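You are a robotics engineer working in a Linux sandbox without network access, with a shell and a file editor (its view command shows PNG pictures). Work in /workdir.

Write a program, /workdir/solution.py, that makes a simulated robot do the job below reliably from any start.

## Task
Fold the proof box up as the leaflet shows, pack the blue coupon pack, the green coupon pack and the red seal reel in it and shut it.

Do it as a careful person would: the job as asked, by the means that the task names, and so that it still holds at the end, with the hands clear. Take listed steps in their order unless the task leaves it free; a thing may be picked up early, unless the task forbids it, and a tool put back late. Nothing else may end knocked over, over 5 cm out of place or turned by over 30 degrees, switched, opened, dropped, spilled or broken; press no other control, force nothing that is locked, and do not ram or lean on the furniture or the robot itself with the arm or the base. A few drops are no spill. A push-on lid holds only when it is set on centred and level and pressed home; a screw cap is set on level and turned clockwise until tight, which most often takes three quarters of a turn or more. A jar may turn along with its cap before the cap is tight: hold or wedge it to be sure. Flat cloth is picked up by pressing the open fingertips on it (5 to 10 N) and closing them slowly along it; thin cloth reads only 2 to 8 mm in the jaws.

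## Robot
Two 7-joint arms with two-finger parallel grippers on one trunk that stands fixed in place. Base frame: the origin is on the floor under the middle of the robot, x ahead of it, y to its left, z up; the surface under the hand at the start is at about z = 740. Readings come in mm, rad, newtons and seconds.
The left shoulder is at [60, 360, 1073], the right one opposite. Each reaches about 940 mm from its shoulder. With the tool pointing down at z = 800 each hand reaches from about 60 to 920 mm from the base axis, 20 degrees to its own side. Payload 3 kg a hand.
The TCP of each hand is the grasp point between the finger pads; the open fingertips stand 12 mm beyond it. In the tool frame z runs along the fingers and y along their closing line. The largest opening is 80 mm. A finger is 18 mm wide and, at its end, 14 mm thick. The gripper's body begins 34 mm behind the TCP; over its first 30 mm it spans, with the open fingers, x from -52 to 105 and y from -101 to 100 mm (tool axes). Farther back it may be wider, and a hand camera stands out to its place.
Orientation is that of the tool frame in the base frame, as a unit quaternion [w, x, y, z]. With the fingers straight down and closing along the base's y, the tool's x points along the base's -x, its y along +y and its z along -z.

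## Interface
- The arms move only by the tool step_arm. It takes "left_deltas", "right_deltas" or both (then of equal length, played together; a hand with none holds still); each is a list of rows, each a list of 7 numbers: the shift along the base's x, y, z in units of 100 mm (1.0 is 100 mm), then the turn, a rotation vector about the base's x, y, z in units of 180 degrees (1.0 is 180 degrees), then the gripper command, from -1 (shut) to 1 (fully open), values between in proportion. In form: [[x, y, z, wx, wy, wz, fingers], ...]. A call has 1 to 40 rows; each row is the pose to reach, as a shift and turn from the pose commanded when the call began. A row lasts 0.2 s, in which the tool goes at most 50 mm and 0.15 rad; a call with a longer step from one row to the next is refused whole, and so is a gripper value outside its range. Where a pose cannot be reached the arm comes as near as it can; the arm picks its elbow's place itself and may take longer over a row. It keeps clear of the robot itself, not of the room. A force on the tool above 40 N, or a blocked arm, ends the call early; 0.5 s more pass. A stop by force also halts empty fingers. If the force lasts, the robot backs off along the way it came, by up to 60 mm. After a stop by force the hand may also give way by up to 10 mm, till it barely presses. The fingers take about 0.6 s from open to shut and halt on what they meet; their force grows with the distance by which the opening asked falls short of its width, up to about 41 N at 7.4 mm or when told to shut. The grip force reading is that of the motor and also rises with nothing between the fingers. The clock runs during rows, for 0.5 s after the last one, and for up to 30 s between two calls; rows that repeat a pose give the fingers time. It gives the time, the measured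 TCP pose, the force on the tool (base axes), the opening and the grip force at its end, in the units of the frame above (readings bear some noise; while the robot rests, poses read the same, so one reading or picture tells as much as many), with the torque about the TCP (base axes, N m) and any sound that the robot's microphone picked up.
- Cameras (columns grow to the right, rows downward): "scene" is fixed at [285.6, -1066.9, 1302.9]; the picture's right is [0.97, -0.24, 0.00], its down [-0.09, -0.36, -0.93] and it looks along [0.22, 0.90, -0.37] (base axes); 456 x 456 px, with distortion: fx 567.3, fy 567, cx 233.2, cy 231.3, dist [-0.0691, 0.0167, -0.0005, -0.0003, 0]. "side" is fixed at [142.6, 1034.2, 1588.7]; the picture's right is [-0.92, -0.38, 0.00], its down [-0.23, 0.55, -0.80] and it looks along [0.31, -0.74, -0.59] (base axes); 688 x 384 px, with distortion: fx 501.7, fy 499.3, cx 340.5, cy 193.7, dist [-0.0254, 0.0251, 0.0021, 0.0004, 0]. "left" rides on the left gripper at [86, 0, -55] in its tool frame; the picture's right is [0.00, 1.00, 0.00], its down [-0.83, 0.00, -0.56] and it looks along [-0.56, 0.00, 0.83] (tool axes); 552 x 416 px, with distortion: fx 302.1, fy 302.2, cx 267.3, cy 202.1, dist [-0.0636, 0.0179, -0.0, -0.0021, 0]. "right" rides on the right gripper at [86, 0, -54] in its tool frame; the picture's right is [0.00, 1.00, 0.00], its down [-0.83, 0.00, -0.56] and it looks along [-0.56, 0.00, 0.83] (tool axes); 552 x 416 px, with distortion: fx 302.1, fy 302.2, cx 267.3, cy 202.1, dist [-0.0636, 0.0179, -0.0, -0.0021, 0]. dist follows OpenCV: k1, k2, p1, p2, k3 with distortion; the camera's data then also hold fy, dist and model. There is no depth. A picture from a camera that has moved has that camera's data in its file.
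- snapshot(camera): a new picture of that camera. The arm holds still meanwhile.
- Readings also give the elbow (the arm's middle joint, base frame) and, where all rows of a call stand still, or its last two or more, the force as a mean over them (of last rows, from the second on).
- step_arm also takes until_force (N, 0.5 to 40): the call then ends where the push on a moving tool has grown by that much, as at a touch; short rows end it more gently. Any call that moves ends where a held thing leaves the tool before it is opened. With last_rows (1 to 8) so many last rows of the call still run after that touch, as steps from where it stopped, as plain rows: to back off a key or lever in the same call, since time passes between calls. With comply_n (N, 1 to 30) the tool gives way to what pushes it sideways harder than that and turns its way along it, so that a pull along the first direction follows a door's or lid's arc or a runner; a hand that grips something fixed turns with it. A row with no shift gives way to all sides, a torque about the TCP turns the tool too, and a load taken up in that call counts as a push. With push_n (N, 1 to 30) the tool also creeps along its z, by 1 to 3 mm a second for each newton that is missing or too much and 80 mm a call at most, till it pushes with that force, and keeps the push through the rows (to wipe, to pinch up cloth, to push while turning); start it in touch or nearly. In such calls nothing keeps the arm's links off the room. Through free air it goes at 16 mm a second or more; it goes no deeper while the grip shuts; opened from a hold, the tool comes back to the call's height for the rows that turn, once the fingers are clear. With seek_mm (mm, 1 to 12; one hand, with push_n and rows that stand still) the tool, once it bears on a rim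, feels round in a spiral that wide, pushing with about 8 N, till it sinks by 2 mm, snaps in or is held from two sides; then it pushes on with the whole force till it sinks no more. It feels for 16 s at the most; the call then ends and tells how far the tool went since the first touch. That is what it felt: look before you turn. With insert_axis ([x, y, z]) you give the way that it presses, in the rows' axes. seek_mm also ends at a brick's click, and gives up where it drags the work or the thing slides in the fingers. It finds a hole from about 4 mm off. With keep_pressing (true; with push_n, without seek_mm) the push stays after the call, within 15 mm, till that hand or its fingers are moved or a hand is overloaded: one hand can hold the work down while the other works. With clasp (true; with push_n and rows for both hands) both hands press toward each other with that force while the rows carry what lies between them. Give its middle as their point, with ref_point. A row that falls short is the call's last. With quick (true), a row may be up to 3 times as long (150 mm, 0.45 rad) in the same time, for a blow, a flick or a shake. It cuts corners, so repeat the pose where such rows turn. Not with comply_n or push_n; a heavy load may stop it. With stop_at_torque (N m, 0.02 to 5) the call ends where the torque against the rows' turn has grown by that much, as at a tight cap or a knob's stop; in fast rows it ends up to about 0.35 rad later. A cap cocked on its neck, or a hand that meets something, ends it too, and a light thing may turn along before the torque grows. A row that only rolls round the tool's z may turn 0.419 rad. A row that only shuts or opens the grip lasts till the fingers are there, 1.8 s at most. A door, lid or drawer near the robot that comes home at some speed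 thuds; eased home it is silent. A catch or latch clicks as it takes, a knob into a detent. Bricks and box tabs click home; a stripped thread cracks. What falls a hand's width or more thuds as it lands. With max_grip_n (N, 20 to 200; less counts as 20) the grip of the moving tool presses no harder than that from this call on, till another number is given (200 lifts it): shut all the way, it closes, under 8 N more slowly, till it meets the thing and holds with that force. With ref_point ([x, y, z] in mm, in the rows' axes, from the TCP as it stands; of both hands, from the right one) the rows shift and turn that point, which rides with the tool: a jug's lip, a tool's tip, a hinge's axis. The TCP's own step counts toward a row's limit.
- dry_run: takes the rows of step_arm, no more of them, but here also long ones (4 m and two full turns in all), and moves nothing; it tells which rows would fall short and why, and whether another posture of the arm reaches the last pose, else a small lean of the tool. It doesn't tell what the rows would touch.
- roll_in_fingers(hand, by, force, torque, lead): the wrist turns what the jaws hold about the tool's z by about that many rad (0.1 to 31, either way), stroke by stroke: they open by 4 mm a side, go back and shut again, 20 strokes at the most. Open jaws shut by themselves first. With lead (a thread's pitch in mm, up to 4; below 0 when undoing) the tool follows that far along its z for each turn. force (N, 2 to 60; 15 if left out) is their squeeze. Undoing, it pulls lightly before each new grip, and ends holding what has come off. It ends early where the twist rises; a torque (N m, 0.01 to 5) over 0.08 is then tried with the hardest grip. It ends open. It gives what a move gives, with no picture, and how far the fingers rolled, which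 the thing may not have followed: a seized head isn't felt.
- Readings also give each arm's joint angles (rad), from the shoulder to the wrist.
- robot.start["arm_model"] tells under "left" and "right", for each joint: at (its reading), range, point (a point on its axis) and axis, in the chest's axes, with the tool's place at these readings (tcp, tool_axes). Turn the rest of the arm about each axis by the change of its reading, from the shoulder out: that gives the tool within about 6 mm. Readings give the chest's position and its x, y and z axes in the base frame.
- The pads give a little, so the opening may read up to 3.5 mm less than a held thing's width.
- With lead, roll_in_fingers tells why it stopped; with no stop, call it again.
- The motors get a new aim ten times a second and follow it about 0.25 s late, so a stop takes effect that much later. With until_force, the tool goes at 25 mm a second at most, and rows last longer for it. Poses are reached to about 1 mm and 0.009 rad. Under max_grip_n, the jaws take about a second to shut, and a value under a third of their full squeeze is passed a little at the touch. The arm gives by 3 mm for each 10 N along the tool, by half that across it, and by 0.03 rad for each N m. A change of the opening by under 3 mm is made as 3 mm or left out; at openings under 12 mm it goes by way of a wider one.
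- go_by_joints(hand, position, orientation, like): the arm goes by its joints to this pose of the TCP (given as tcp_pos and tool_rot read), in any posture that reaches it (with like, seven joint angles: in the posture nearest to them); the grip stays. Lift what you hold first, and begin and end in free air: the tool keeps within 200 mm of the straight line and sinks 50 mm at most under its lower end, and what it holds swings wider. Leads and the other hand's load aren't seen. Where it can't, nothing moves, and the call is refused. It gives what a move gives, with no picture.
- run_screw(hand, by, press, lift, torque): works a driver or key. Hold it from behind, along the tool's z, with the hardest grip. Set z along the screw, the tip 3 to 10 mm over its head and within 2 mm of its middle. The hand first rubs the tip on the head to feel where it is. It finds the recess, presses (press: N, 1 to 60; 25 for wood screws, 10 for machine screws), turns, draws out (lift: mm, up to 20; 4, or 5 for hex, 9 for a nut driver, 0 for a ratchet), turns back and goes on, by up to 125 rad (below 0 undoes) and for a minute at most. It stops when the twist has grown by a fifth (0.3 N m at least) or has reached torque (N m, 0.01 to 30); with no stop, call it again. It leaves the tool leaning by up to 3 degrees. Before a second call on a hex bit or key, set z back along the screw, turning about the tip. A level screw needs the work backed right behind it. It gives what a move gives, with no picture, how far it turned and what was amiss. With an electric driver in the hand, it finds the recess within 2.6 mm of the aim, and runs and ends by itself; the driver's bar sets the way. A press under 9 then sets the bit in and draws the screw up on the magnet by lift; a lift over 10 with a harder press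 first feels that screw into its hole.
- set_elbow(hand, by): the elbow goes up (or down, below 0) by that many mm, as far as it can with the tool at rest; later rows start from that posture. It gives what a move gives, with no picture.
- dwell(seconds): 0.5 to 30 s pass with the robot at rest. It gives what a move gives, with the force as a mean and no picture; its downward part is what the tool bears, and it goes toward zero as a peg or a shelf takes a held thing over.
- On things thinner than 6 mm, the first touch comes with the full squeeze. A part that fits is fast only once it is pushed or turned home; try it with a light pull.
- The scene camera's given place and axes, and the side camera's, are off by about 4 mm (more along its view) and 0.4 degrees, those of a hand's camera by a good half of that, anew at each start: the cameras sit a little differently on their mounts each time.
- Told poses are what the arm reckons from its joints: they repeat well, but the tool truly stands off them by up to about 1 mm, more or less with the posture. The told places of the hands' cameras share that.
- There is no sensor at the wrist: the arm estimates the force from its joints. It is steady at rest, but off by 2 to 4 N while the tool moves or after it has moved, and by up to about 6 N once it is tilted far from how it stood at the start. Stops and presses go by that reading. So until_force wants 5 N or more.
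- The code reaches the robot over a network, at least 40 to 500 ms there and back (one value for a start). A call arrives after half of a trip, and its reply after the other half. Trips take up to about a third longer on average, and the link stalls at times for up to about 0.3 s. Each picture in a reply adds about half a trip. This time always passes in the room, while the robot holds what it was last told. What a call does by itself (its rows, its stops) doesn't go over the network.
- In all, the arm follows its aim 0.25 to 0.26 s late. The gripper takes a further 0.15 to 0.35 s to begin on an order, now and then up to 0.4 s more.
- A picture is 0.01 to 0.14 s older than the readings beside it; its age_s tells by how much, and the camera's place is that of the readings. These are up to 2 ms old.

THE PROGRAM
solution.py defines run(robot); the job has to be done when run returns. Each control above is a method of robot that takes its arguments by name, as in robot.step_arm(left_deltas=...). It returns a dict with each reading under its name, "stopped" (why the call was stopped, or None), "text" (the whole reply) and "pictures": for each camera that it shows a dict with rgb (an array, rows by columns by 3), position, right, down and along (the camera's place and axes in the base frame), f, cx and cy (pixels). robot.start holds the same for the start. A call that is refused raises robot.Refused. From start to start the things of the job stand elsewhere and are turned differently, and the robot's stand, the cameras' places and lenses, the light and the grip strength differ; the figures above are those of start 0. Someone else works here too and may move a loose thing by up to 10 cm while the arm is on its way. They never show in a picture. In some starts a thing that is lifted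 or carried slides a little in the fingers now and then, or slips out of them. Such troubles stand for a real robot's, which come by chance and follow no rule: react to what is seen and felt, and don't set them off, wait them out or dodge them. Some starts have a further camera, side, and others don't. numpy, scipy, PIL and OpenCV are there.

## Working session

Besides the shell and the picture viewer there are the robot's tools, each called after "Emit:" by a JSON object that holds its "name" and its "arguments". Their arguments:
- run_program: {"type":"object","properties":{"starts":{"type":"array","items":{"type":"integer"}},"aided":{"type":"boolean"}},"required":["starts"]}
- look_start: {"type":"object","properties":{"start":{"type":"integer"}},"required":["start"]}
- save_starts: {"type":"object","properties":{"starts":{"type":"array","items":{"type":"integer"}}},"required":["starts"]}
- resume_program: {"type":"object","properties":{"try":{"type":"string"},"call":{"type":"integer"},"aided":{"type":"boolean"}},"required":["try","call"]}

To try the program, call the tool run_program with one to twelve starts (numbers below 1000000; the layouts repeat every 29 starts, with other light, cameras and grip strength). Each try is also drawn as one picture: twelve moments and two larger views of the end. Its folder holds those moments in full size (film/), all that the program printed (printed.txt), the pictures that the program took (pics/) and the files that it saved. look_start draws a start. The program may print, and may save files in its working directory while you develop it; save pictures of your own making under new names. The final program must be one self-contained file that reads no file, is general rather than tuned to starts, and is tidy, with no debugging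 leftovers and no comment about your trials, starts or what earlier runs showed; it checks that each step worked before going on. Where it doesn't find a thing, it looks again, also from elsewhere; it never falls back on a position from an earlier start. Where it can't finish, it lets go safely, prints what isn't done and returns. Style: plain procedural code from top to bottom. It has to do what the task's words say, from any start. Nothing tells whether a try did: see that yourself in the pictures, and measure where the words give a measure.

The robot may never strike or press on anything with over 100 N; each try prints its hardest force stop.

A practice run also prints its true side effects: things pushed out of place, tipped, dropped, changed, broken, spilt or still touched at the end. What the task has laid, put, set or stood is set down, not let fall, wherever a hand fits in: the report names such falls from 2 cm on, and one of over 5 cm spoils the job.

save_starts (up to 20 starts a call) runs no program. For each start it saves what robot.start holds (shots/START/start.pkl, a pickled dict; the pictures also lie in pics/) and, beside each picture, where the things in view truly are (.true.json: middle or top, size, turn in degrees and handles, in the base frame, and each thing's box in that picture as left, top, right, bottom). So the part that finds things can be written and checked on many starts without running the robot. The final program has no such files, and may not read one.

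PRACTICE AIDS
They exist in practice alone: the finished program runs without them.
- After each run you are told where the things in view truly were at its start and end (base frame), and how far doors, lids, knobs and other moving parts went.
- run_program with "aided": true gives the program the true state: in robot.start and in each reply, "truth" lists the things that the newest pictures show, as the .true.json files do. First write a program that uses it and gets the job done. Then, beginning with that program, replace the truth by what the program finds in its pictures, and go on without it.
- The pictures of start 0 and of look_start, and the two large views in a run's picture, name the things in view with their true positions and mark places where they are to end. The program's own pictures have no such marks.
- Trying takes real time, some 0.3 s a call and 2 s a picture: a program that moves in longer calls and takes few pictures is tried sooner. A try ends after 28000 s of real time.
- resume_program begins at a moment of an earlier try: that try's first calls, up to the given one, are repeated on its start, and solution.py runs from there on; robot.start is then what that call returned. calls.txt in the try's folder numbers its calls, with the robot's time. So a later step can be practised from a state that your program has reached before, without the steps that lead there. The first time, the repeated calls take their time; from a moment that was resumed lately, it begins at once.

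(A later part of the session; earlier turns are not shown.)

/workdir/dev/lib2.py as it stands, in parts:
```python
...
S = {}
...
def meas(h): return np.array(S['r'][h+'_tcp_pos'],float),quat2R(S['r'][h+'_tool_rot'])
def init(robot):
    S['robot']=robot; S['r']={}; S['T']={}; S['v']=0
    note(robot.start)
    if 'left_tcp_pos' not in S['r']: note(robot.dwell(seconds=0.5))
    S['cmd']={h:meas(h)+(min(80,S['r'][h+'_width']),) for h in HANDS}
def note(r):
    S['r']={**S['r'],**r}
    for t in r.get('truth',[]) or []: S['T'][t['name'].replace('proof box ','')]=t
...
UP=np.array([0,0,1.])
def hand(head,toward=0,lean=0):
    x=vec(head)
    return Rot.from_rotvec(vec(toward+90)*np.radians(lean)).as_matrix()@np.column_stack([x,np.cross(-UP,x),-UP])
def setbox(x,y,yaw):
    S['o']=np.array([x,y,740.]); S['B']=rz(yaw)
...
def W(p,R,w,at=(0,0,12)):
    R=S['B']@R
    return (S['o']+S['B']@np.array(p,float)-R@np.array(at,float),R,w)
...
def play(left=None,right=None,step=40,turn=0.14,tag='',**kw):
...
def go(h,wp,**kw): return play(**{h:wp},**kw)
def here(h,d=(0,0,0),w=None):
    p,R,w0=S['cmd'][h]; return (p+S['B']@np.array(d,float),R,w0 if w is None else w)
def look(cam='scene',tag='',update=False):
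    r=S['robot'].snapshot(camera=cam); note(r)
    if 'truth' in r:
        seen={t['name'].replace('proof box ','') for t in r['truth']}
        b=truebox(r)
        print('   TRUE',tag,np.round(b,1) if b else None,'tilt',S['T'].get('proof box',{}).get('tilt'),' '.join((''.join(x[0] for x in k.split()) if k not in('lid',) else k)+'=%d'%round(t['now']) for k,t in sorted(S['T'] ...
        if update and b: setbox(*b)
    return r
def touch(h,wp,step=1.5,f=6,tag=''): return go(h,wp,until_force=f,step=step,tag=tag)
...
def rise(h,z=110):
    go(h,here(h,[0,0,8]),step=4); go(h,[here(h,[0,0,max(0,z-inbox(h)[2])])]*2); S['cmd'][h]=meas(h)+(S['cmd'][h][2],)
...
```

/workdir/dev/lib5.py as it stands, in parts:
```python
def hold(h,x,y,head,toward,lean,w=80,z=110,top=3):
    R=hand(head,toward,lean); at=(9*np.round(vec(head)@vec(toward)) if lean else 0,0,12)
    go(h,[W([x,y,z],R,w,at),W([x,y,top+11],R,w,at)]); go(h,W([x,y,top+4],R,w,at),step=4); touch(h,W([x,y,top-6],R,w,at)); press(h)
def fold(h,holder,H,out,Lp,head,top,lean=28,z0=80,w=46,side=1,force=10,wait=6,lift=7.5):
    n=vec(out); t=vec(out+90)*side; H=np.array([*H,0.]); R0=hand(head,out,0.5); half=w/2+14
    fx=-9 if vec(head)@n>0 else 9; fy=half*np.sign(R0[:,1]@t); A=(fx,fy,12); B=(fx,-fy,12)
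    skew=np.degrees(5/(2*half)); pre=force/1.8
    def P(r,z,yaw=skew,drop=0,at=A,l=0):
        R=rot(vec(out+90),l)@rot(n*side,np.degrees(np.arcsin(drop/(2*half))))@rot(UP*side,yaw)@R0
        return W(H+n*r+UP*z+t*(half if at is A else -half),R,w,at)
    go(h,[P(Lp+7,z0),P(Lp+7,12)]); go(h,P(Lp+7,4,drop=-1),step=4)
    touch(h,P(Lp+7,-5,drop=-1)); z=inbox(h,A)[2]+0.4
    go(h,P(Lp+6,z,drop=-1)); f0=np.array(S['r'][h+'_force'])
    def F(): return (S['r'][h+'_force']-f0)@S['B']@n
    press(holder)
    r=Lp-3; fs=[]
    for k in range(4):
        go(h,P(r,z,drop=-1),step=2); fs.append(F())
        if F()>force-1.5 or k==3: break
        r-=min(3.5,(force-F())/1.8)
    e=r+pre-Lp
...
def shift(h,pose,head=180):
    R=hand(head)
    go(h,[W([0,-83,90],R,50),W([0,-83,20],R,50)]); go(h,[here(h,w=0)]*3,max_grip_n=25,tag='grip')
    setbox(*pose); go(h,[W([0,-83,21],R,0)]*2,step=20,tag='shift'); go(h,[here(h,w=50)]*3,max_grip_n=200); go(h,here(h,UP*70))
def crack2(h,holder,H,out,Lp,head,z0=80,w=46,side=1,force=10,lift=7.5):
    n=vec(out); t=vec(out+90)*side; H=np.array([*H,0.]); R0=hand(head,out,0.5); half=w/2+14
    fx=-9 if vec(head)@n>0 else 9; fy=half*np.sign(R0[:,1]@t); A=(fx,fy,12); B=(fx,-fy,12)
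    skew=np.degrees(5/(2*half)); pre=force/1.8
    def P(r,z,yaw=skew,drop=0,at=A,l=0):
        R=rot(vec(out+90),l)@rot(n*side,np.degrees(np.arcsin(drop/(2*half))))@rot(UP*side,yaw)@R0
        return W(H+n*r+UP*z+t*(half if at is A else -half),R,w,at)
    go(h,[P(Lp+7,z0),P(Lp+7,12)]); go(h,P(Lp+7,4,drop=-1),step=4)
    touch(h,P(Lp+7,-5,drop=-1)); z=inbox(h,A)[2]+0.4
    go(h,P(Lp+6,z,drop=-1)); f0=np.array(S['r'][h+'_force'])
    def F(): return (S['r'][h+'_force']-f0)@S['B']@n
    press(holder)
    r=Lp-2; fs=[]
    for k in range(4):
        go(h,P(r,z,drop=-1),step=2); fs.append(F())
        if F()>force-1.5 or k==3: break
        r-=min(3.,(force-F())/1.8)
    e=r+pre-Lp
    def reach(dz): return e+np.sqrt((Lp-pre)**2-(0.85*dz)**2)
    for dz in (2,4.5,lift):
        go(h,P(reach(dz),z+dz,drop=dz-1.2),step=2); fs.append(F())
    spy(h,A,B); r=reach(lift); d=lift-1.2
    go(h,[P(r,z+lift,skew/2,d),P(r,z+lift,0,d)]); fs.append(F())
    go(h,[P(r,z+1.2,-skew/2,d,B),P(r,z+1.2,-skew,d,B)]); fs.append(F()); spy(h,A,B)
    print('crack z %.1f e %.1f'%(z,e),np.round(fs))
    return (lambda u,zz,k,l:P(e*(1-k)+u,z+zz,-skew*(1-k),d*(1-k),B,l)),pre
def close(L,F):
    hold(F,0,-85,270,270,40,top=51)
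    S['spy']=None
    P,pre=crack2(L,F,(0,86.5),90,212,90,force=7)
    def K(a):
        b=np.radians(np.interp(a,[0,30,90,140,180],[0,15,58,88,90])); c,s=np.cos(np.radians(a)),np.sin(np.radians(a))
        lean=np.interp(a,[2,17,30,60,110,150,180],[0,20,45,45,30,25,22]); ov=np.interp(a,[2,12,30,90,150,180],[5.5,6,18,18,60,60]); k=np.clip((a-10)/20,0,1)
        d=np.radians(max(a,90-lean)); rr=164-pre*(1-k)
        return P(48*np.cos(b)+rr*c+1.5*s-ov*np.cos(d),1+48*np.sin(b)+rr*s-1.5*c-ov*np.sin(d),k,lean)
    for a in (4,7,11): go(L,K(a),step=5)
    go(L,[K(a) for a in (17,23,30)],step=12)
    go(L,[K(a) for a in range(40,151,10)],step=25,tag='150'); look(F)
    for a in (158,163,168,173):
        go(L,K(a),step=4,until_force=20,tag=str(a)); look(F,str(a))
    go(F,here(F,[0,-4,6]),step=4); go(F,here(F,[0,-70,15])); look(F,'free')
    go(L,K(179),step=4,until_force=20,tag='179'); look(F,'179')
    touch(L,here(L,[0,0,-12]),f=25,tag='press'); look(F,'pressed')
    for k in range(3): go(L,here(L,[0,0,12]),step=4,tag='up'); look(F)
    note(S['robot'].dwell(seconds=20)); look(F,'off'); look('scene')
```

View /workdir/dev/a.png

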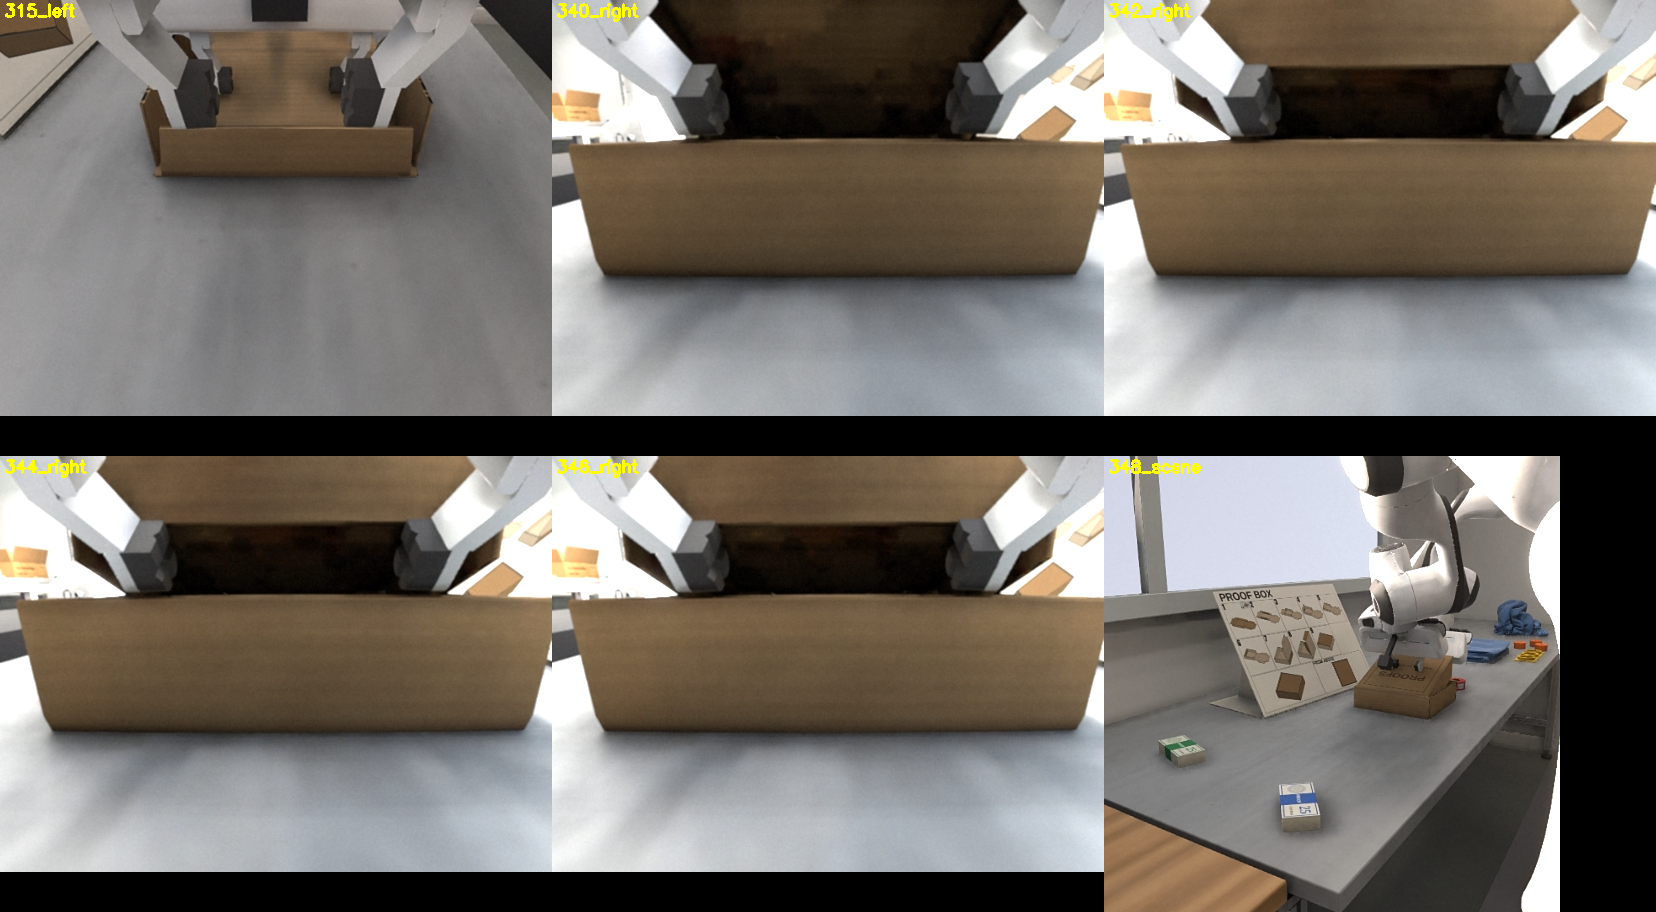

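```bash
cd /workdir; cat > dev/e5.py <<'EOF'
def run(robot):
    init(robot); setbox(514.4,-215.2,0.2); S['peek']=1
    L,F='left','right'
    def K(a,r=104):
        c,s=np.cos(np.radians(a)),np.sin(np.radians(a))
        return W([0,86.5+r*c+1.5*s,49.5+r*s-1.5*c],hand(90,90,24),46,(-9,0,12))
    def G(y,z): return W([0,y,z],hand(270,270,40),80,(-9,0,12))
    go(F,here(F,[0,0,5]),step=4); go(F,G(-110,62)); look(F,'free',update=True)
    go(L,K(164),step=4); look(F,'164',update=True)
    go(F,[G(-90,68),G(-76,68)],step=4,tag='push'); look(F,'push',update=True)
    go(L,K(171),step=4,tag='171'); look(F,'171',update=True)
    go(F,G(-110,68)); look(F,'free',update=True)
    go(L,K(179),step=4,until_force=20,tag='179'); look(F,'179')
    touch(L,here(L,[0,0,-12]),f=25,tag='press'); look(F,'pressed')
    for k in range(3): go(L,here(L,[0,0,12]),step=4,tag='up'); look(F)
    note(S['robot'].dwell(seconds=20)); look(F,'off'); look('scene')
EOF
cat dev/lib2.py dev/lib4.py dev/lib5.py dev/e5.py > solution.py
```

```text
(no output)
```

Emit:
{"name": "resume_program", "arguments": {"try": "runs/047_start22", "call": 296, "aided": true}}

```text
start 22: the program ran to its end; ended at 476 s after 7 calls; force stops 1, the hardest at 40 N; side effects: proof box roll is still touched; proof box lid is still touched; proof box flap is still touched; picture: runs/048_start22/film.png
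truly, at the start (base frame, mm): proof box middle [510.0, -61.0, 741.0], turned 1.0 degrees; blue coupon pack middle [430.0, 335.0, 750.0], turned 130.0 degrees; proof box inside top [510.0, -59.0, 743.0], turned 1.0 degrees; green coupon pack middle [722.0, 280.0, 750.0], turned 160.0 degrees; red seal reel middle [462.0, -420.0, 751.0], turned 150.0 degrees; leaflet middle [796.0, -174.0, 873.0], turned -97.0 degrees; proof box right front ear middle [627.0, -172.0, 741.0], turned to -0.0 degrees (shut 90.0, open 0.0); proof box inner wall middle [512.0, -226.0, 741.0], turned to 0.0 degrees (shut 90.0, open 0.0); proof box wall top middle [512.0, -199.0, 741.0], turned to -0.0 degrees (shut 90.0, open 0.0); proof box front wall middle [511.0, -172.0, 741.0], turned to -0.0 degrees (shut 90.0, open 0.0); proof box lid flap middle [506.0, 256.0, 741.0], turned to 0.0 degrees (shut 90.0, open 0.0); proof box lid middle [507.0, 155.0, 741.0], turned to 0.0 degrees (shut 90.0, open 0.0); proof box right side middle [626.0, -60.0, 741.0], turned to 0.0 degrees (shut 90.0, open 0.0); proof box left lid wing middle [402.0, 157.0, 741.0], turned to 0.0 degrees (shut 90.0, open 0.0); proof box left front ear middle [396.0, -175.0, 741.0], turned to -0.0 degrees (shut 90.0, open 0.0); proof box right lid wing middle [613.0, 160.0, 741.0], turned to 0.0 degrees (shut 90.0, open 0.0)
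truly, at the end (base frame, mm): proof box middle [517.0, -259.0, 741.0], turned 0.0 degrees; blue coupon pack middle [430.0, 335.0, 750.0], turned 130.0 degrees; green coupon pack middle [722.0, 280.0, 750.0], turned 160.0 degrees; red seal reel middle [462.0, -420.0, 751.0], turned 150.0 degrees; proof box lid middle [517.0, -248.0, 821.0], turned to 66.9 degrees (shut 90.0, open 0.0); proof box wall top middle [516.0, -342.0, 790.0], turned to 89.8 degrees (shut 90.0, open 0.0); proof box lid flap middle [516.0, -331.0, 834.0], turned to 89.5 degrees (shut 90.0, open 0.0); proof box front wall middle [516.0, -346.0, 766.0], turned to 89.4 degrees (shut 90.0, open 0.0); proof box back wall middle [517.0, -173.0, 766.0], turned to 90.5 degrees (shut 90.0, open 0.0); proof box right lid wing middle [604.0, -258.0, 805.0], turned to 89.5 degrees (shut 90.0, open 0.0); proof box left lid wing middle [429.0, -258.0, 805.0], turned to 89.1 degrees (shut 90.0, open 0.0); proof box right back ear middle [582.0, -176.0, 766.0], turned to 91.2 degrees (shut 90.0, open 0.0); proof box left back ear middle [452.0, -176.0, 766.0], turned to 91.2 degrees (shut 90.0, open 0.0); proof box right side middle [608.0, -259.0, 766.0], turned to 89.2 degrees (shut 90.0, open 0.0); proof box left side middle [425.0, -259.0, 766.0], turned to 89.4 degrees (shut 90.0, open 0.0); leaflet middle [797.0, -174.0, 873.0], turned -97.0 degrees
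truly, parts that move: proof box right front ear turns from 90 (shut) to 0 (open) degrees: -0 at the start, -0 to -0 on the way, -0 at the end; proof box inner wall turns from 90 (shut) to 0 (open) degrees: 0 at the start, 0 to 90.4 on the way, 89.3 at the end; proof box wall top turns from 90 (shut) to 0 (open) degrees: -0 at the start, -0 to 89.8 on the way, 89.8 at the end; proof box front wall turns from 90 (shut) to 0 (open) degrees: -0 at the start, -0 to 90.2 on the way, 89.4 at the end; proof box lid flap turns from 90 (shut) to 0 (open) degrees: 0 at the start, 0 to 151.6 on the way, 89.5 at the end; proof box lid turns from 90 (shut) to 0 (open) degrees: 0 at the start, -0.2 to 66.9 on the way, 66.9 at the end; proof box right side turns from 90 (shut) to 0 (open) degrees: 0 at the start, 0 to 89.2 on the way, 89.2 at the end; proof box left lid wing turns from 90 (shut) to 0 (open) degrees: 0 at the start, 0 to 89.2 on the way, 89.1 at the end
   TRUE free [ 514.9 -240.5    0.5] tilt 12 bw=90 fw=89 iw=90 lbe=90 llw=89 ls=90 lid=60 lf=89 rbe=90 rlw=90 wt=90
   TRUE 164 [ 516.4 -255.8   -0.2] tilt 0 bw=91 fw=90 iw=90 lbe=110 llw=89 ls=89 lid=67 lf=89 rbe=110 rlw=90 rs=89 wt=90
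[475] push r tip [ -0.5 -80.3  57. ] err [-0.5  2.5 -5.2] rot 0.4 F [-2.2  1.   2.2] w 80.0 stopped in row 3 (right hand): the force on the tool passed its limit at 40 N (the reading
   TRUE  [ 516.6 -259.    -0.2] tilt 0 bw=91 fw=89 lbe=91 llw=89 ls=89 lid=67 lf=90 rbe=91 rlw=90 rs=89 wt=90
```

```bash
cd /workdir; ls runs/048_start22/film runs/048_start22/pics; cat runs/048_start22/calls.txt | tail -8; python3 - <<'EOF'
import cv2,glob,numpy as np
a=cv2.imread('/workdir/runs/047_start22/pics/348_scene.png')[130:290,220:400]
fs=sorted(glob.glob('/workdir/runs/048_start22/pics/*_right.png'))
b=cv2.imread(fs[-1])[::-1,::-1]
a=cv2.resize(a,None,fx=5,fy=5,interpolation=cv2.INTER_CUBIC); b=cv2.resize(b,(1060,800))
b=(255*(b/255.)**0.5).astype(np.uint8)
cv2.imwrite('/workdir/dev/a.png',np.hstack([a,b]))
EOF
```

```text
runs/048_start22/film:
00_393s.png
01_393s.png
02_413s.png
03_413s.png
04_438s.png
05_438s.png
06_461s.png
07_461s.png
08_476s.png
09_476s.png
10_476s.png
11_476s.png

runs/048_start22/pics:
342_right.json
342_right.png
345_right.json
345_right.png
347_right.json
347_right.png
349_scene.json
349_scene.png
296 469.2 s snapshot
297 470.3 s step_arm
298 471.1 s step_arm
299 471.1 s snapshot
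300 474.2 s step_arm
301 474.3 s snapshot
302 475.4 s step_arm
303 475.5 s snapshot
```

View /workdir/dev/a.png

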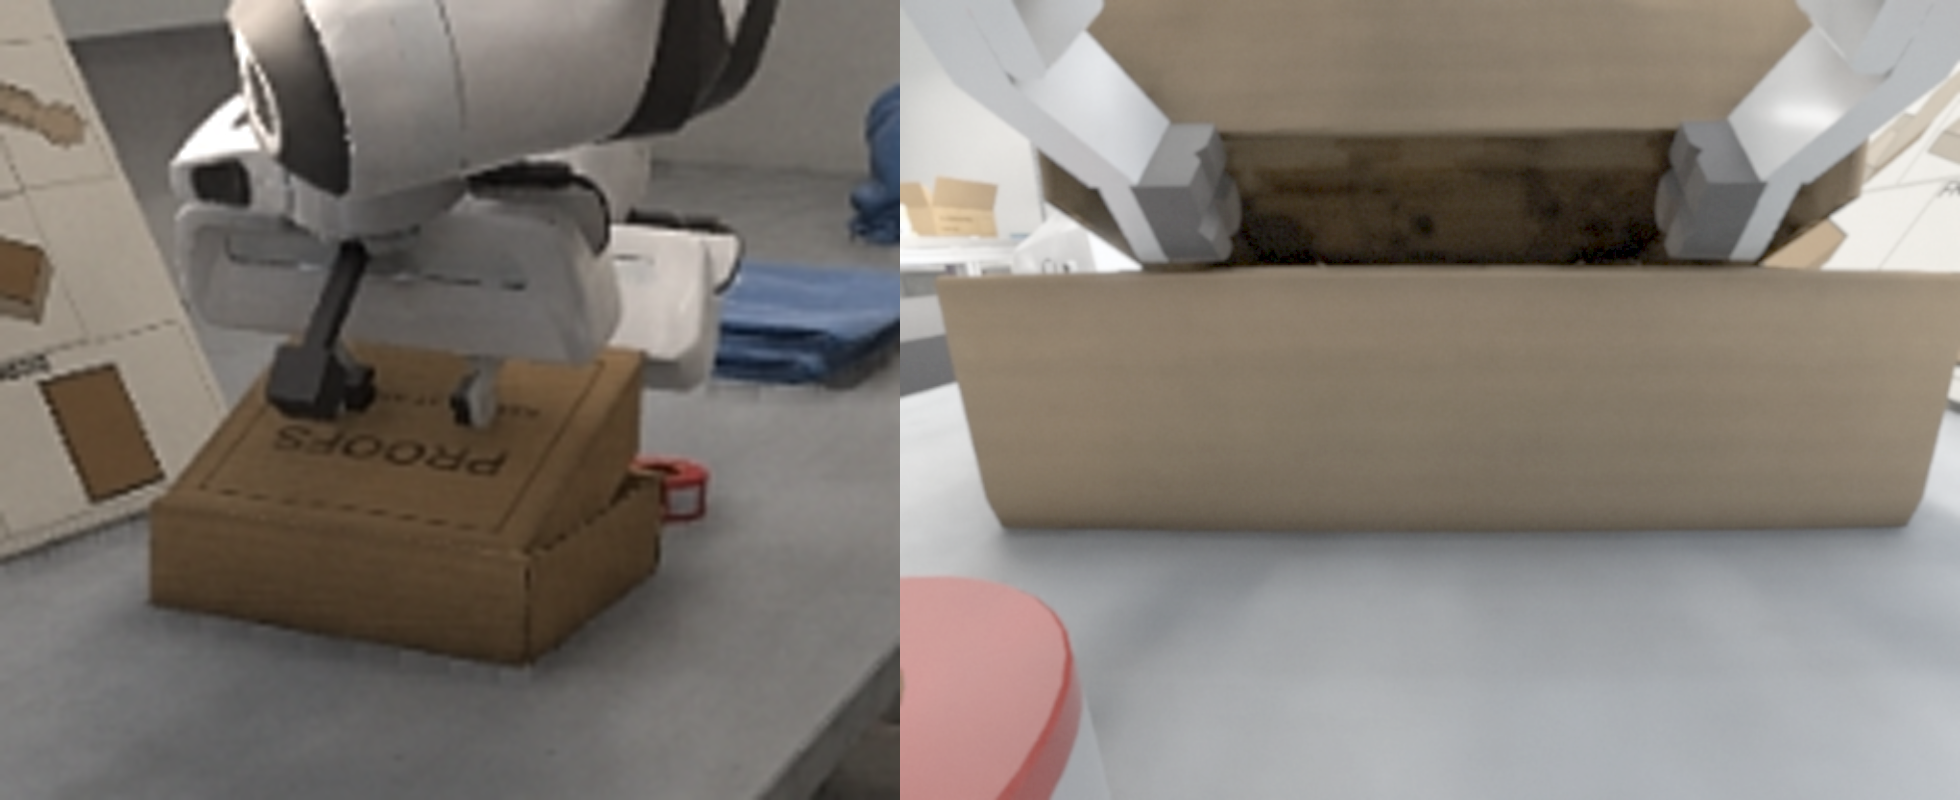

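```bash
cd /workdir; python3 - <<'EOF'
s=open('/workdir/dev/e5.py').read()
s=s.replace("go(F,here(F,[0,0,5]),step=4); go(F,G(-110,62)); look(F,'free',update=True)","go(F,here(F,[0,-6,17]),step=4); S['cmd'][F]=meas(F)+(80,); go(F,G(-125,72),tag='back'); look(F,'free',update=True)")
s=s.replace("go(F,[G(-90,68),G(-76,68)],step=4,tag='push')","go(F,[G(-95,70),G(-75,70)],step=4,tag='push')").replace("G(-110,68)","G(-115,72)")
open('/workdir/dev/e5.py','w').write(s)
EOF
cat dev/lib2.py dev/lib4.py dev/lib5.py dev/e5.py > solution.py
```

```text
(no output)
```

Emit:
{"name": "resume_program", "arguments": {"try": "runs/047_start22", "call": 296, "aided": true}}

```text
start 22: the program ran to its end; ended at 509 s after 24 calls; force stops 0; side effects: proof box lid is still touched; picture: runs/049_start22/film.png
truly, at the start (base frame, mm): proof box middle [510.0, -61.0, 741.0], turned 1.0 degrees; blue coupon pack middle [430.0, 335.0, 750.0], turned 130.0 degrees; proof box inside top [510.0, -59.0, 743.0], turned 1.0 degrees; green coupon pack middle [722.0, 280.0, 750.0], turned 160.0 degrees; red seal reel middle [462.0, -420.0, 751.0], turned 150.0 degrees; leaflet middle [796.0, -174.0, 873.0], turned -97.0 degrees; proof box right front ear middle [627.0, -172.0, 741.0], turned to -0.0 degrees (shut 90.0, open 0.0); proof box inner wall middle [512.0, -226.0, 741.0], turned to 0.0 degrees (shut 90.0, open 0.0); proof box wall top middle [512.0, -199.0, 741.0], turned to -0.0 degrees (shut 90.0, open 0.0); proof box front wall middle [511.0, -172.0, 741.0], turned to -0.0 degrees (shut 90.0, open 0.0); proof box lid flap middle [506.0, 256.0, 741.0], turned to 0.0 degrees (shut 90.0, open 0.0); proof box lid middle [507.0, 155.0, 741.0],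 turned to 0.0 degrees (shut 90.0, open 0.0); proof box right side middle [626.0, -60.0, 741.0], turned to 0.0 degrees (shut 90.0, open 0.0); proof box left lid wing middle [402.0, 157.0, 741.0], turned to 0.0 degrees (shut 90.0, open 0.0); proof box left front ear middle [396.0, -175.0, 741.0], turned to -0.0 degrees (shut 90.0, open 0.0); proof box right lid wing middle [613.0, 160.0, 741.0], turned to 0.0 degrees (shut 90.0, open 0.0)
truly, at the end (base frame, mm): proof box middle [516.0, -225.0, 741.0], turned 1.0 degrees; blue coupon pack middle [430.0, 335.0, 750.0], turned 130.0 degrees; green coupon pack middle [722.0, 280.0, 750.0], turned 160.0 degrees; red seal reel middle [462.0, -420.0, 751.0], turned 150.0 degrees; proof box lid middle [516.0, -215.0, 806.0], turned to 82.1 degrees (shut 90.0, open 0.0); proof box wall top middle [517.0, -308.0, 790.0], turned to 89.3 degrees (shut 90.0, open 0.0); proof box lid flap middle [517.0, -298.0, 803.0], turned to 91.2 degrees (shut 90.0, open 0.0); proof box front wall middle [517.0, -311.0, 766.0], turned to 89.4 degrees (shut 90.0, open 0.0); proof box right lid wing middle [603.0, -220.0, 788.0], turned to 89.5 degrees (shut 90.0, open 0.0); proof box left lid wing middle [429.0, -223.0, 788.0], turned to 89.1 degrees (shut 90.0, open 0.0); proof box back wall middle [515.0, -136.0, 766.0], turned to 86.3 degrees (shut 90.0, open 0.0); proof box left side middle [424.0, -226.0, 766.0], turned to 89.4 degrees (shut 90.0, open 0.0); leaflet middle [797.0, -174.0, 873.0], turned -97.0 degrees
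truly, parts that move: proof box right front ear turns from 90 (shut) to 0 (open) degrees: -0 at the start, -0 to -0 on the way, -0 at the end; proof box inner wall turns from 90 (shut) to 0 (open) degrees: 0 at the start, 0 to 89.8 on the way, 89.8 at the end; proof box wall top turns from 90 (shut) to 0 (open) degrees: -0 at the start, -0 to 89.4 on the way, 89.3 at the end; proof box front wall turns from 90 (shut) to 0 (open) degrees: -0 at the start, -0 to 89.4 on the way, 89.4 at the end; proof box lid flap turns from 90 (shut) to 0 (open) degrees: 0 at the start, 0 to 98.2 on the way, 91.2 at the end; proof box lid turns from 90 (shut) to 0 (open) degrees: 0 at the start, 0 to 92.1 on the way, 82.1 at the end; proof box right side turns from 90 (shut) to 0 (open) degrees: 0 at the start, 0 to 89.4 on the way, 89.4 at the end; proof box left lid wing turns from 90 (shut) to 0 (open) degrees: 0 at the start, 0 to 89.1 on the way, 89.1 at the end
[472] back r tip [  -0.3 -131.3   66.6] err [-0.3  0.6  0.4] rot 0.2 F [-1.4  1.6 -1.2] w 80.0 
   TRUE free [ 514.4 -216.6    0.3] tilt 0 bw=90 fw=89 iw=90 lbe=90 llw=89 ls=90 lid=58 lf=89 rbe=90 rlw=90 rs=89 wt=89
   TRUE 164 [ 515.4 -221.4    0.4] tilt 0 bw=90 fw=89 iw=90 lbe=90 llw=89 ls=90 lid=75 lf=89 rbe=90 rlw=90 wt=89
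[477] push r tip [ -0.8 -81.7  65.3] err [-0.8  0.2  1.1] rot 0.2 F [-2.3 -0.6 -1.4] w 80.0 
   TRUE push [ 515.4 -220.8    0.3] tilt 0 bw=90 fw=89 iw=90 lbe=90 llw=89 ls=90 lid=75 lf=98 rbe=90 rlw=90 rs=89 wt=89
[478] 171 l tip [ 1.2 -7.2 63.7] err [1.2 0.5 0.1] rot 0.4 F [0.8 1.1 1.8] w 45.8 
   TRUE 171 [ 516.4 -221.4    0.4] tilt 0 bw=90 fw=89 iw=90 llw=89 ls=90 lid=84 lf=95 rlw=90 wt=89
   TRUE free [ 515.6 -221.4    0.4] tilt 0 bw=90 fw=89 iw=90 llw=89 ls=90 lid=84 lf=95 rlw=90 wt=89
[481] 179 l tip [ 1.  -8.8 51. ] err [1.  0.4 1.9] rot 0.2 F [2.6 1.  6. ] w 45.8 
   TRUE 179 [ 516.4 -222.4    0.3] tilt 0 bw=90 fw=89 iw=90 llw=89 ls=90 lid=92 lf=89 rlw=90 rs=89 wt=89
[484] press l tip [ 1.7 -9.5 50.5] err [ 1.6 -0.3 13.4] rot 0.2 F [-3.2  5.  26.3] w 45.8 
   TRUE pressed [ 516.8 -223.     0.6] tilt 0 bw=91 fw=89 iw=90 llw=89 ls=90 lid=92 lf=89 rlw=90 rs=89 wt=89
[485] up l tip [ 1.7 -9.2 50.9] err [1.6 0.  1.8] rot 0.3 F [ 2.3 -0.8  5.9] w 45.8 
   TRUE  [ 516.8 -223.     0.6] tilt 0 bw=90 fw=89 iw=90 llw=89 ls=90 lid=92 lf=89 rlw=90 rs=89 wt=89
[486] up l tip [ 0.6 -8.8 60.4] err [ 0.6  0.4 -0.7] rot 0.4 F [ 2.1 -0.3 -0.8] w 45.8 
   TRUE  [ 516.1 -223.7    0.7] tilt 0 bw=87 fw=89 iw=90 llw=89 ls=90 lid=89 lf=90 rlw=90 wt=89
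[488] up l tip [ 0.9 -8.8 72.8] err [ 0.9  0.4 -0.3] rot 0.4 F [ 2.2 -0.4 -1. ] w 45.8 
   TRUE  [ 516.2 -224.6    0.8] tilt 0 bw=86 fw=89 iw=90 llw=89 ls=89 lid=82 lf=91 rlw=90 rs=89 wt=89
   TRUE off [ 516.1 -224.7    0.7] tilt 0 bw=86 fw=89 iw=90 llw=89 ls=89 lid=82 lf=91 rlw=90 wt=89
   TRUE  [ 516.1 -224.7    0.7] tilt 0 bw=86 fw=89 llw=89 ls=89 lid=82 lf=91 rlw=90 wt=89
```

```bash
cd /workdir
python3 - <<'EOF'
s=open('/workdir/dev/lib5.py').read()
i=s.index('def close(')
s=s[:i]+'''def free(h,d=(0,0,17)):
    go(h,here(h,d),step=5); S['cmd'][h]=meas(h)+(S['cmd'][h][2],)
def pack(h,name,X,Y,size):
    t=S['T'][name]; c=np.array(t['centre'][:2]); head=(t['yaw']-90)%180+90 if 'pack' in name else 180
    def P(z,w): return (np.array([*c,740+z+12]),hand(head),w)
    go(h,[P(130,80),P(40,80)]); go(h,P(6,80),step=12); go(h,[P(6,0)]*4,max_grip_n=25,tag='grip')
    f0=S['robot'].dwell(seconds=1)[h+'_force']
    go(h,P(100,0),step=25); print('weight',np.array(S['robot'].dwell(seconds=1)[h+'_force']),f0)
    R=hand(180); go(h,[W([X,Y,100],R,0)]*2,step=30); go(h,W([X,Y,20],R,0),step=20); go(h,W([X,Y,9.5],R,0),step=4,tag='set')
    go(h,[here(h,w=size+7)]*3,max_grip_n=200); go(h,here(h,UP*110),step=25)
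def close(L,F):
    hold(F,0,-85,270,270,40,top=51)
    S['spy']=None
    P,pre=crack2(L,F,(0,86.5),90,212,90,force=7)
    def K(a):
        b=np.radians(np.interp(a,[0,30,90,130,180],[0,15,62,88,90])); c,s=np.cos(np.radians(a)),np.sin(np.radians(a))
        lean=np.interp(a,[2,17,30,90,130,150,180],[0,20,45,45,30,15,8]); ov=np.interp(a,[2,12,30,60,135,180],[5.5,6,18,18,105,105]); k=np.clip((a-10)/20,0,1)
        d=np.radians(max(a,90-lean)); rr=164-pre*(1-k)
        return P(48*np.cos(b)+rr*c+1.5*s-ov*np.cos(d),1+48*np.sin(b)+rr*s-1.5*c-ov*np.sin(d),k,lean)
    for a in (4,7,11): go(L,K(a),step=5)
    go(L,[K(a) for a in (17,23,30)],step=12)
    go(L,[K(a) for a in range(40,91,10)],step=25,tag='90'); look(F)
    go(L,[K(a) for a in range(100,131,10)],step=25,tag='130'); look(F)
    def G(y,z): return W([0,y,z],hand(270,270,40),80,(-9,0,12))
    free(F,[0,-6,17]); go(F,G(-125,72),tag='back'); look(F,'free',update=True)
    go(L,[K(a) for a in (140,150,158,164)],step=6,tag='164'); look(F,'164',update=True)
    go(F,[G(-100,68),G(-74,68)],step=4,tag='push'); look(F,'push',update=True)
    go(L,K(173),step=2,tag='173'); look(F,'173',update=True)
    go(F,G(-125,72)); look(F,'free',update=True)
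    go(L,K(180),step=2,until_force=20,tag='180'); look(F,'180')
    touch(L,here(L,[0,0,-12]),f=20,tag='press'); look(F,'pressed'); note(S['robot'].dwell(seconds=20))
    free(L); look(F); go(L,here(L,UP*100)); look(F)
    note(S['robot'].dwell(seconds=30)); look(F,'off'); look('scene')
'''
open('/workdir/dev/lib5.py','w').write(s)
EOF
cat > dev/e4.py <<'EOF'
def run(robot):
    init(robot); setbox(514,-60.4,1.0); S['peek']=0
    L,F='left','right'
    R=hand(180)
    free(L); rise(L); go(F,W([-50,-300,130],R,80)); look('scene'); look(F)
    pack(L,'blue coupon pack',25,41,48); pack(L,'green coupon pack',25,-26,48); go(L,W([100,330,130],R,60))
    pack(F,'red seal reel',-52,0,52)
    shift(F,(510,-215,0)); look(F,update=True)
    play(left=W([140,300,130],R,46),right=W([-100,150,130],R,80))
    hold(F,-45,222,180,180,20)
    fold(L,F,(87,228),0,40,180,158); look(L,update=True); rise(F,80)
    go(F,W([-150,200,80],R,46))
    hold(L,45,232,180,0,20,z=80)
    fold(F,L,(-87,228),180,40,180,158); look(F,update=True); rise(L)
    go(L,W([0,380,130],hand(90),60)); go(F,W([-50,100,130],hand(270),80))
    hold(F,0,200,270,270,15)
    fold(L,F,(0,297.7),90,38.8,90,120,lean=22); look(L,update=True); rise(F)
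    close(L,F)
EOF
cat dev/lib2.py dev/lib4.py dev/lib5.py dev/e4.py > solution.py
```

```text
(no output)
```

Emit:
{"name": "resume_program", "arguments": {"try": "runs/036_start22", "call": 166, "aided": true}}

```text
start 22: the program ran to its end; ended at 367 s after 42 calls; force stops 1, the hardest at 40 N; side effects: proof green is still touched; picture: runs/050_start22/film.png
truly, at the start (base frame, mm): proof box middle [510.0, -61.0, 741.0], turned 1.0 degrees; blue coupon pack middle [430.0, 335.0, 750.0], turned 130.0 degrees; proof box inside top [510.0, -59.0, 743.0], turned 1.0 degrees; green coupon pack middle [722.0, 280.0, 750.0], turned 160.0 degrees; red seal reel middle [462.0, -420.0, 751.0], turned 150.0 degrees; leaflet middle [796.0, -174.0, 873.0], turned -97.0 degrees; proof box right front ear middle [627.0, -172.0, 741.0], turned to -0.0 degrees (shut 90.0, open 0.0); proof box inner wall middle [512.0, -226.0, 741.0], turned to 0.0 degrees (shut 90.0, open 0.0); proof box wall top middle [512.0, -199.0, 741.0], turned to -0.0 degrees (shut 90.0, open 0.0); proof box front wall middle [511.0, -172.0, 741.0], turned to -0.0 degrees (shut 90.0, open 0.0); proof box lid flap middle [506.0, 256.0, 741.0], turned to 0.0 degrees (shut 90.0, open 0.0); proof box lid middle [507.0, 155.0, 741.0], turned to 0.0 degrees (shut 90.0, open 0.0); proof box right side middle [626.0, -60.0, 741.0], turned to 0.0 degrees (shut 90.0, open 0.0); proof box left lid wing middle [402.0, 157.0, 741.0], turned to 0.0 degrees (shut 90.0, open 0.0); proof box left front ear middle [396.0, -175.0, 741.0], turned to -0.0 degrees (shut 90.0, open 0.0); proof box right lid wing middle [613.0, 160.0, 741.0], turned to 0.0 degrees (shut 90.0,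 open 0.0)
truly, at the end (base frame, mm): proof box middle [514.0, -62.0, 741.0], turned 1.0 degrees; blue coupon pack middle [538.0, -19.0, 753.0], turned -179.0 degrees; proof box inside top [514.0, -60.0, 743.0], turned 1.0 degrees; green coupon pack middle [539.0, -88.0, 753.0], turned -179.0 degrees; red seal reel middle [462.0, -61.0, 754.0], turned 151.0 degrees; proof box inner wall middle [515.0, -142.0, 766.0], turned to 89.1 degrees (shut 90.0, open 0.0); proof box front wall middle [515.0, -149.0, 766.0], turned to 89.4 degrees (shut 90.0, open 0.0); proof box wall top middle [515.0, -146.0, 790.0], turned to 90.0 degrees (shut 90.0, open 0.0); proof box right side middle [606.0, -61.0, 766.0], turned to 89.2 degrees (shut 90.0, open 0.0); proof box left side middle [422.0, -64.0, 766.0], turned to 89.6 degrees (shut 90.0, open 0.0); proof box lid flap middle [508.0, 255.0, 742.0], turned to 0.1 degrees (shut 90.0, open 0.0); proof box right back ear middle [577.0, 23.0, 766.0], turned to 87.4 degrees (shut 90.0, open 0.0); proof box left back ear middle [448.0, 21.0, 766.0], turned to 87.8 degrees (shut 90.0, open 0.0); proof box right lid wing middle [615.0, 159.0, 742.0], turned to 0.2 degrees (shut 90.0, open 0.0); proof box back wall middle [512.0, 49.0, 742.0], turned to 0.0 degrees (shut 90.0, open 0.0); proof box lid middle [510.0, 154.0, 742.0], turned to -0.0 degrees (shut 90.0, open 0.0)
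truly, parts that move: proof box right front ear turns from 90 (shut) to 0 (open) degrees: -0 at the start, -0 to -0 on the way, -0 at the end; proof box inner wall turns from 90 (shut) to 0 (open) degrees: 0 at the start, 0 to 89.1 on the way, 89.1 at the end; proof box wall top turns from 90 (shut) to 0 (open) degrees: -0 at the start, -0 to 90 on the way, 90 at the end; proof box front wall turns from 90 (shut) to 0 (open) degrees: -0 at the start, -0 to 89.4 on the way, 89.4 at the end; proof box lid flap turns from 90 (shut) to 0 (open) degrees: 0 at the start, 0 to 0.1 on the way, 0.1 at the end; proof box lid turns from 90 (shut) to 0 (open) degrees: 0 at the start, 0 to 0.1 on the way, -0 at the end; proof box right side turns from 90 (shut) to 0 (open) degrees: 0 at the start, 0 to 89.2 on the way, 89.2 at the end; proof box left lid wing turns from 90 (shut) to 0 (open) degrees: 0 at the start, 0 to 0.3 on the way, 0.3 at the end
   TRUE  [513.6 -60.4   1.1] tilt 0 fw=89 lbe=88 lfe=90 ls=90 rbe=87 wt=90
   TRUE  [513.6 -60.4   1. ] tilt 0 fw=89 lbe=88 ls=90 rbe=87 rs=89 wt=90
[307] grip l tip [-76.6 396.9   5.6] err [ 0.5  0.1 -0.4] rot 0.2 F [ 1.2  0.1 -0.5] w 47.7 
weight [ 1.9 -0.8 -2.7] [1.4, 0.0, -0.6]
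[318] set l tip [25.3 40.6  8.8] err [ 0.4 -0.4 -0.7] rot 0.4 F [ 2.8 -0.9 -2.4] w 47.7 
[329] grip l tip [214.2 336.6   5.9] err [ 0.3 -0.1 -0.1] rot 0.2 F [ 1.2  0.3 -0.8] w 47.7 
weight [ 2.2 -0.1 -3.3] [1.2, 0.2, -0.8]
[340] set l tip [ 25.2 -26.4   9.3] err [ 0.2 -0.4 -0.2] rot 0.3 F [ 1.2  0.1 -0.8] w 47.7 
[351] grip r tip [ -57.4 -358.7    6. ] err [ 0.9 -0.   0. ] rot 0.3 F [-0.4  2.  -0.6] w 49.6 
weight [ 0.5  0.9 -1.4] [-0.4, 2.1, -0.5]
[362] set r tip [-51.4   0.    9.2] err [ 0.6 -0.  -0.3] rot 0.3 F [-1.  -0.5 -1.3] w 49.5 
[367]  r tip [  0.6 -84.5  24.1] err [ 0.7 -1.5  4.1] rot 0.9 F [0.2 2.2 2.7] w 49.4 stopped in row 5 (right hand): the force on the tool passed its limit at 40 N (the reading
   TRUE  [513.6 -62.4   1. ] tilt 0 fw=89 iw=89 lbe=88 ls=90 rbe=87 rs=89 wt=90
```

```bash
cd /workdir; tail -5 runs/050_start22/calls.txt; sed -i 's/go(h,\[W(\[0,-83,90\],R,50),W(\[0,-83,20\],R,50)\])/go(h,[W([0,-83,90],R,26),W([0,-83,27],R,26)])/; s/W(\[0,-83,21\],R,0)/W([0,-83,27.5],R,0)/; s/go(h,\[here(h,w=50)\]\*3,max_grip_n=200)/go(h,[here(h,w=26)]*3,max_grip_n=200)/' dev/lib5.py; python3 - <<'EOF'
s=open('/workdir/dev/e4.py').read().split('\n')
s=[l for l in s if 'pack(' not in l and 'free(L)' not in l]
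open('/workdir/dev/e5.py','w').write('\n'.join(s).replace('setbox(514,-60.4,1.0)','setbox(513.6,-60.4,1.0)'))
EOF
cat dev/lib2.py dev/lib4.py dev/lib5.py dev/e5.py > solution.py
```

```text
204 361.6 s step_arm
205 363.1 s step_arm
206 364.8 s step_arm
207 366.7 s step_arm
208 366.8 s snapshot
```

Emit:
{"name": "resume_program", "arguments": {"try": "runs/050_start22", "call": 206, "aided": true}}

```text
start 22: the program ran to its end; ended at 510 s after 95 calls; force stops 1, the hardest at 40 N; side effects: proof box roll is still touched; picture: runs/051_start22/film.png
truly, at the start (base frame, mm): proof box middle [510.0, -61.0, 741.0], turned 1.0 degrees; blue coupon pack middle [430.0, 335.0, 750.0], turned 130.0 degrees; proof box inside top [510.0, -59.0, 743.0], turned 1.0 degrees; green coupon pack middle [722.0, 280.0, 750.0], turned 160.0 degrees; red seal reel middle [462.0, -420.0, 751.0], turned 150.0 degrees; leaflet middle [796.0, -174.0, 873.0], turned -97.0 degrees; proof box right front ear middle [627.0, -172.0, 741.0], turned to -0.0 degrees (shut 90.0, open 0.0); proof box inner wall middle [512.0, -226.0, 741.0], turned to 0.0 degrees (shut 90.0, open 0.0); proof box wall top middle [512.0, -199.0, 741.0], turned to -0.0 degrees (shut 90.0, open 0.0); proof box front wall middle [511.0, -172.0, 741.0], turned to -0.0 degrees (shut 90.0, open 0.0); proof box lid flap middle [506.0, 256.0, 741.0], turned to 0.0 degrees (shut 90.0, open 0.0); proof box lid middle [507.0, 155.0, 741.0], turned to 0.0 degrees (shut 90.0, open 0.0); proof box right side middle [626.0, -60.0, 741.0], turned to 0.0 degrees (shut 90.0, open 0.0); proof box left lid wing middle [402.0, 157.0, 741.0], turned to 0.0 degrees (shut 90.0, open 0.0);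 proof box left front ear middle [396.0, -175.0, 741.0], turned to -0.0 degrees (shut 90.0, open 0.0); proof box right lid wing middle [613.0, 160.0, 741.0], turned to 0.0 degrees (shut 90.0, open 0.0)
truly, at the end (base frame, mm): proof box middle [516.0, -219.0, 741.0], turned 1.0 degrees; blue coupon pack middle [540.0, -176.0, 753.0], turned -179.0 degrees; proof box inside top [516.0, -217.0, 743.0], turned 1.0 degrees; green coupon pack middle [541.0, -243.0, 753.0], turned -179.0 degrees; red seal reel middle [464.0, -218.0, 754.0], turned 151.0 degrees; proof box wall top middle [517.0, -303.0, 790.0], turned to 89.2 degrees (shut 90.0, open 0.0); proof box lid flap middle [511.0, 89.0, 758.0], turned to 58.7 degrees (shut 90.0, open 0.0); proof box inner wall middle [517.0, -299.0, 766.0], turned to 90.0 degrees (shut 90.0, open 0.0); proof box front wall middle [517.0, -306.0, 766.0], turned to 89.4 degrees (shut 90.0, open 0.0); proof box lid middle [512.0, -3.0, 742.0], turned to -0.1 degrees (shut 90.0, open 0.0); proof box left side middle [424.0, -220.0, 766.0], turned to 89.5 degrees (shut 90.0, open 0.0); proof box right side middle [608.0, -218.0, 766.0], turned to 89.2 degrees (shut 90.0, open 0.0); proof box right lid wing middle [600.0, 2.0, 760.0], turned to 89.2 degrees (shut 90.0, open 0.0); proof box left lid wing middle [425.0, -1.0, 760.0], turned to 89.1 degrees (shut 90.0, open 0.0); proof box left back ear middle [450.0, -136.0, 766.0], turned to 87.5 degrees (shut 90.0, open 0.0); proof box right back ear middle [579.0, -133.0, 766.0], turned to 87.1 degrees (shut 90.0, open 0.0)
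truly, parts that move: proof box right front ear turns from 90 (shut) to 0 (open) degrees: -0 at the start, -0 to -0 on the way, -0 at the end; proof box inner wall turns from 90 (shut) to 0 (open) degrees: 0 at the start, 0 to 91 on the way, 90 at the end; proof box wall top turns from 90 (shut) to 0 (open) degrees: -0 at the start, -0 to 90 on the way, 89.2 at the end; proof box front wall turns from 90 (shut) to 0 (open) degrees: -0 at the start, -0 to 89.5 on the way, 89.4 at the end; proof box lid flap turns from 90 (shut) to 0 (open) degrees: 0 at the start, 0 to 116.1 on the way, 58.7 at the end; proof box lid turns from 90 (shut) to 0 (open) degrees: 0 at the start, -0.1 to 0.1 on the way, -0.1 at the end; proof box right side turns from 90 (shut) to 0 (open) degrees: 0 at the start, 0 to 89.2 on the way, 89.2 at the end; proof box left lid wing turns from 90 (shut) to 0 (open) degrees: 0 at the start, 0 to 151.5 on the way, 89.1 at the end
[368] grip r tip [ -0.3 -82.7  26.8] err [-0.3  0.3 -0.2] rot 0.1 F [1.3 0.4 1.3] w 9.4 
[371] shift r tip [ -0.9 -83.   27.2] err [-0.9  0.  -0.3] rot 0.4 F [ 0.5  0.6 -0.1] w 9.4 
   TRUE  [ 509.6 -214.4    0.3] tilt 0 fw=89 iw=91 lbe=88 lfe=90 ls=90 rbe=87 rs=89 wt=88
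crack z 0.7 e -0.0 [ 5.  9.  8.  7.  8. 10.  8.  9.  8. 10.  8.]
[402] push l tip [ 67.5 227.5  13.5] err [ 0.8 -0.4  3. ] rot 0.2 F [3.3 1.3 5.6] w 47.7 
   TRUE  [ 510.3 -213.3    0.6] tilt 0 iw=91 lbe=88 ls=90 rbe=87 rlw=89 rs=89
crack z 1.0 e -4.4 [ 2.  7.  7. 10.  9. 10.  6. 10.  7.  5.  6.  6.  4.]
[445] push r tip [-63.3 227.7  13. ] err [ 1.3 -0.3  2.3] rot 0.1 F [-2.9  1.5  5.1] w 45.8 
   TRUE  [ 515.7 -214.4    0.5] tilt 0 iw=91 lbe=88 llw=89 ls=90 rbe=87 rlw=89 rs=89
crack z 1.0 e 2.6 [10.  9.  8.  7. 10.  6.  5.  4.  6.  7.]
[490] push l tip [  0.5 294.6  26.5] err [0.5 0.6 0.6] rot 0.4 F [1.8 3.2 0.7] w 46.2 
   TRUE  [ 515.4 -214.4    0.8] tilt 0 iw=91 lbe=88 llw=89 ls=90 lf=67 rbe=87 rlw=89 rs=89 wt=88
[510]  l tip [  1.2 316.5  37.7] err [ 2.  -0.5 25.8] rot 0.5 F [ 2.1 -0.6 -1.5] w 46.2 stopped in row 3 (left hand): the force on the tool passed its limit at 40 N (the readings
   TRUE  [ 515.6 -219.     0.9] tilt 0 fw=89 iw=90 lbe=88 llw=89 ls=90 lf=59 rbe=87 rlw=89 rs=89 wt=89
```

```bash
cd /workdir; tail -12 runs/051_start22/calls.txt | tr '\n' ';'; python3 - <<'EOF'
s=open('/workdir/dev/lib5.py').read()
i=s.index('def crack2(')
a,b=s[:i],s[i:]
b=b.replace("go(h,[P(Lp+7,z0),P(Lp+7,12)]); go(h,P(Lp+7,4,drop=-1),step=4)\n    touch(h,P(Lp+7,-5,drop=-1))","go(h,[P(Lp+off,z0),P(Lp+off,12)]); go(h,P(Lp+off,4,drop=-1),step=4)\n    touch(h,P(Lp+off,-5,drop=-1))")
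b=b.replace("go(h,P(Lp+6,z,drop=-1)); f0","go(h,P(Lp+off-1,z,drop=-1)); f0").replace("force=10,lift=7.5):","force=10,lift=7.5,off=7):").replace("90,212,90,force=7)","90,212,90,force=7,off=28)").replace("S['spy']=None","S['spy']='lid flap'")
open('/workdir/dev/lib5.py','w').write(a+b)
EOF
cat > dev/e5.py <<'EOF'
def run(robot):
    init(robot); setbox(515.4,-214.4,0.8); S['peek']=0
    L,F='left','right'
    free(F); rise(F)
    close(L,F)
EOF
cat dev/lib2.py dev/lib4.py dev/lib5.py dev/e5.py > solution.py
```

```text
290 489.6 s step_arm;291 496.2 s dwell;292 499.9 s step_arm;293 500.1 s snapshot;294 501.1 s step_arm;295 502.5 s step_arm;296 505.1 s step_arm;297 506.1 s step_arm;298 507.8 s step_arm;299 508.9 s step_arm;300 510.3 s step_arm;301 510.4 s snapshot;
```

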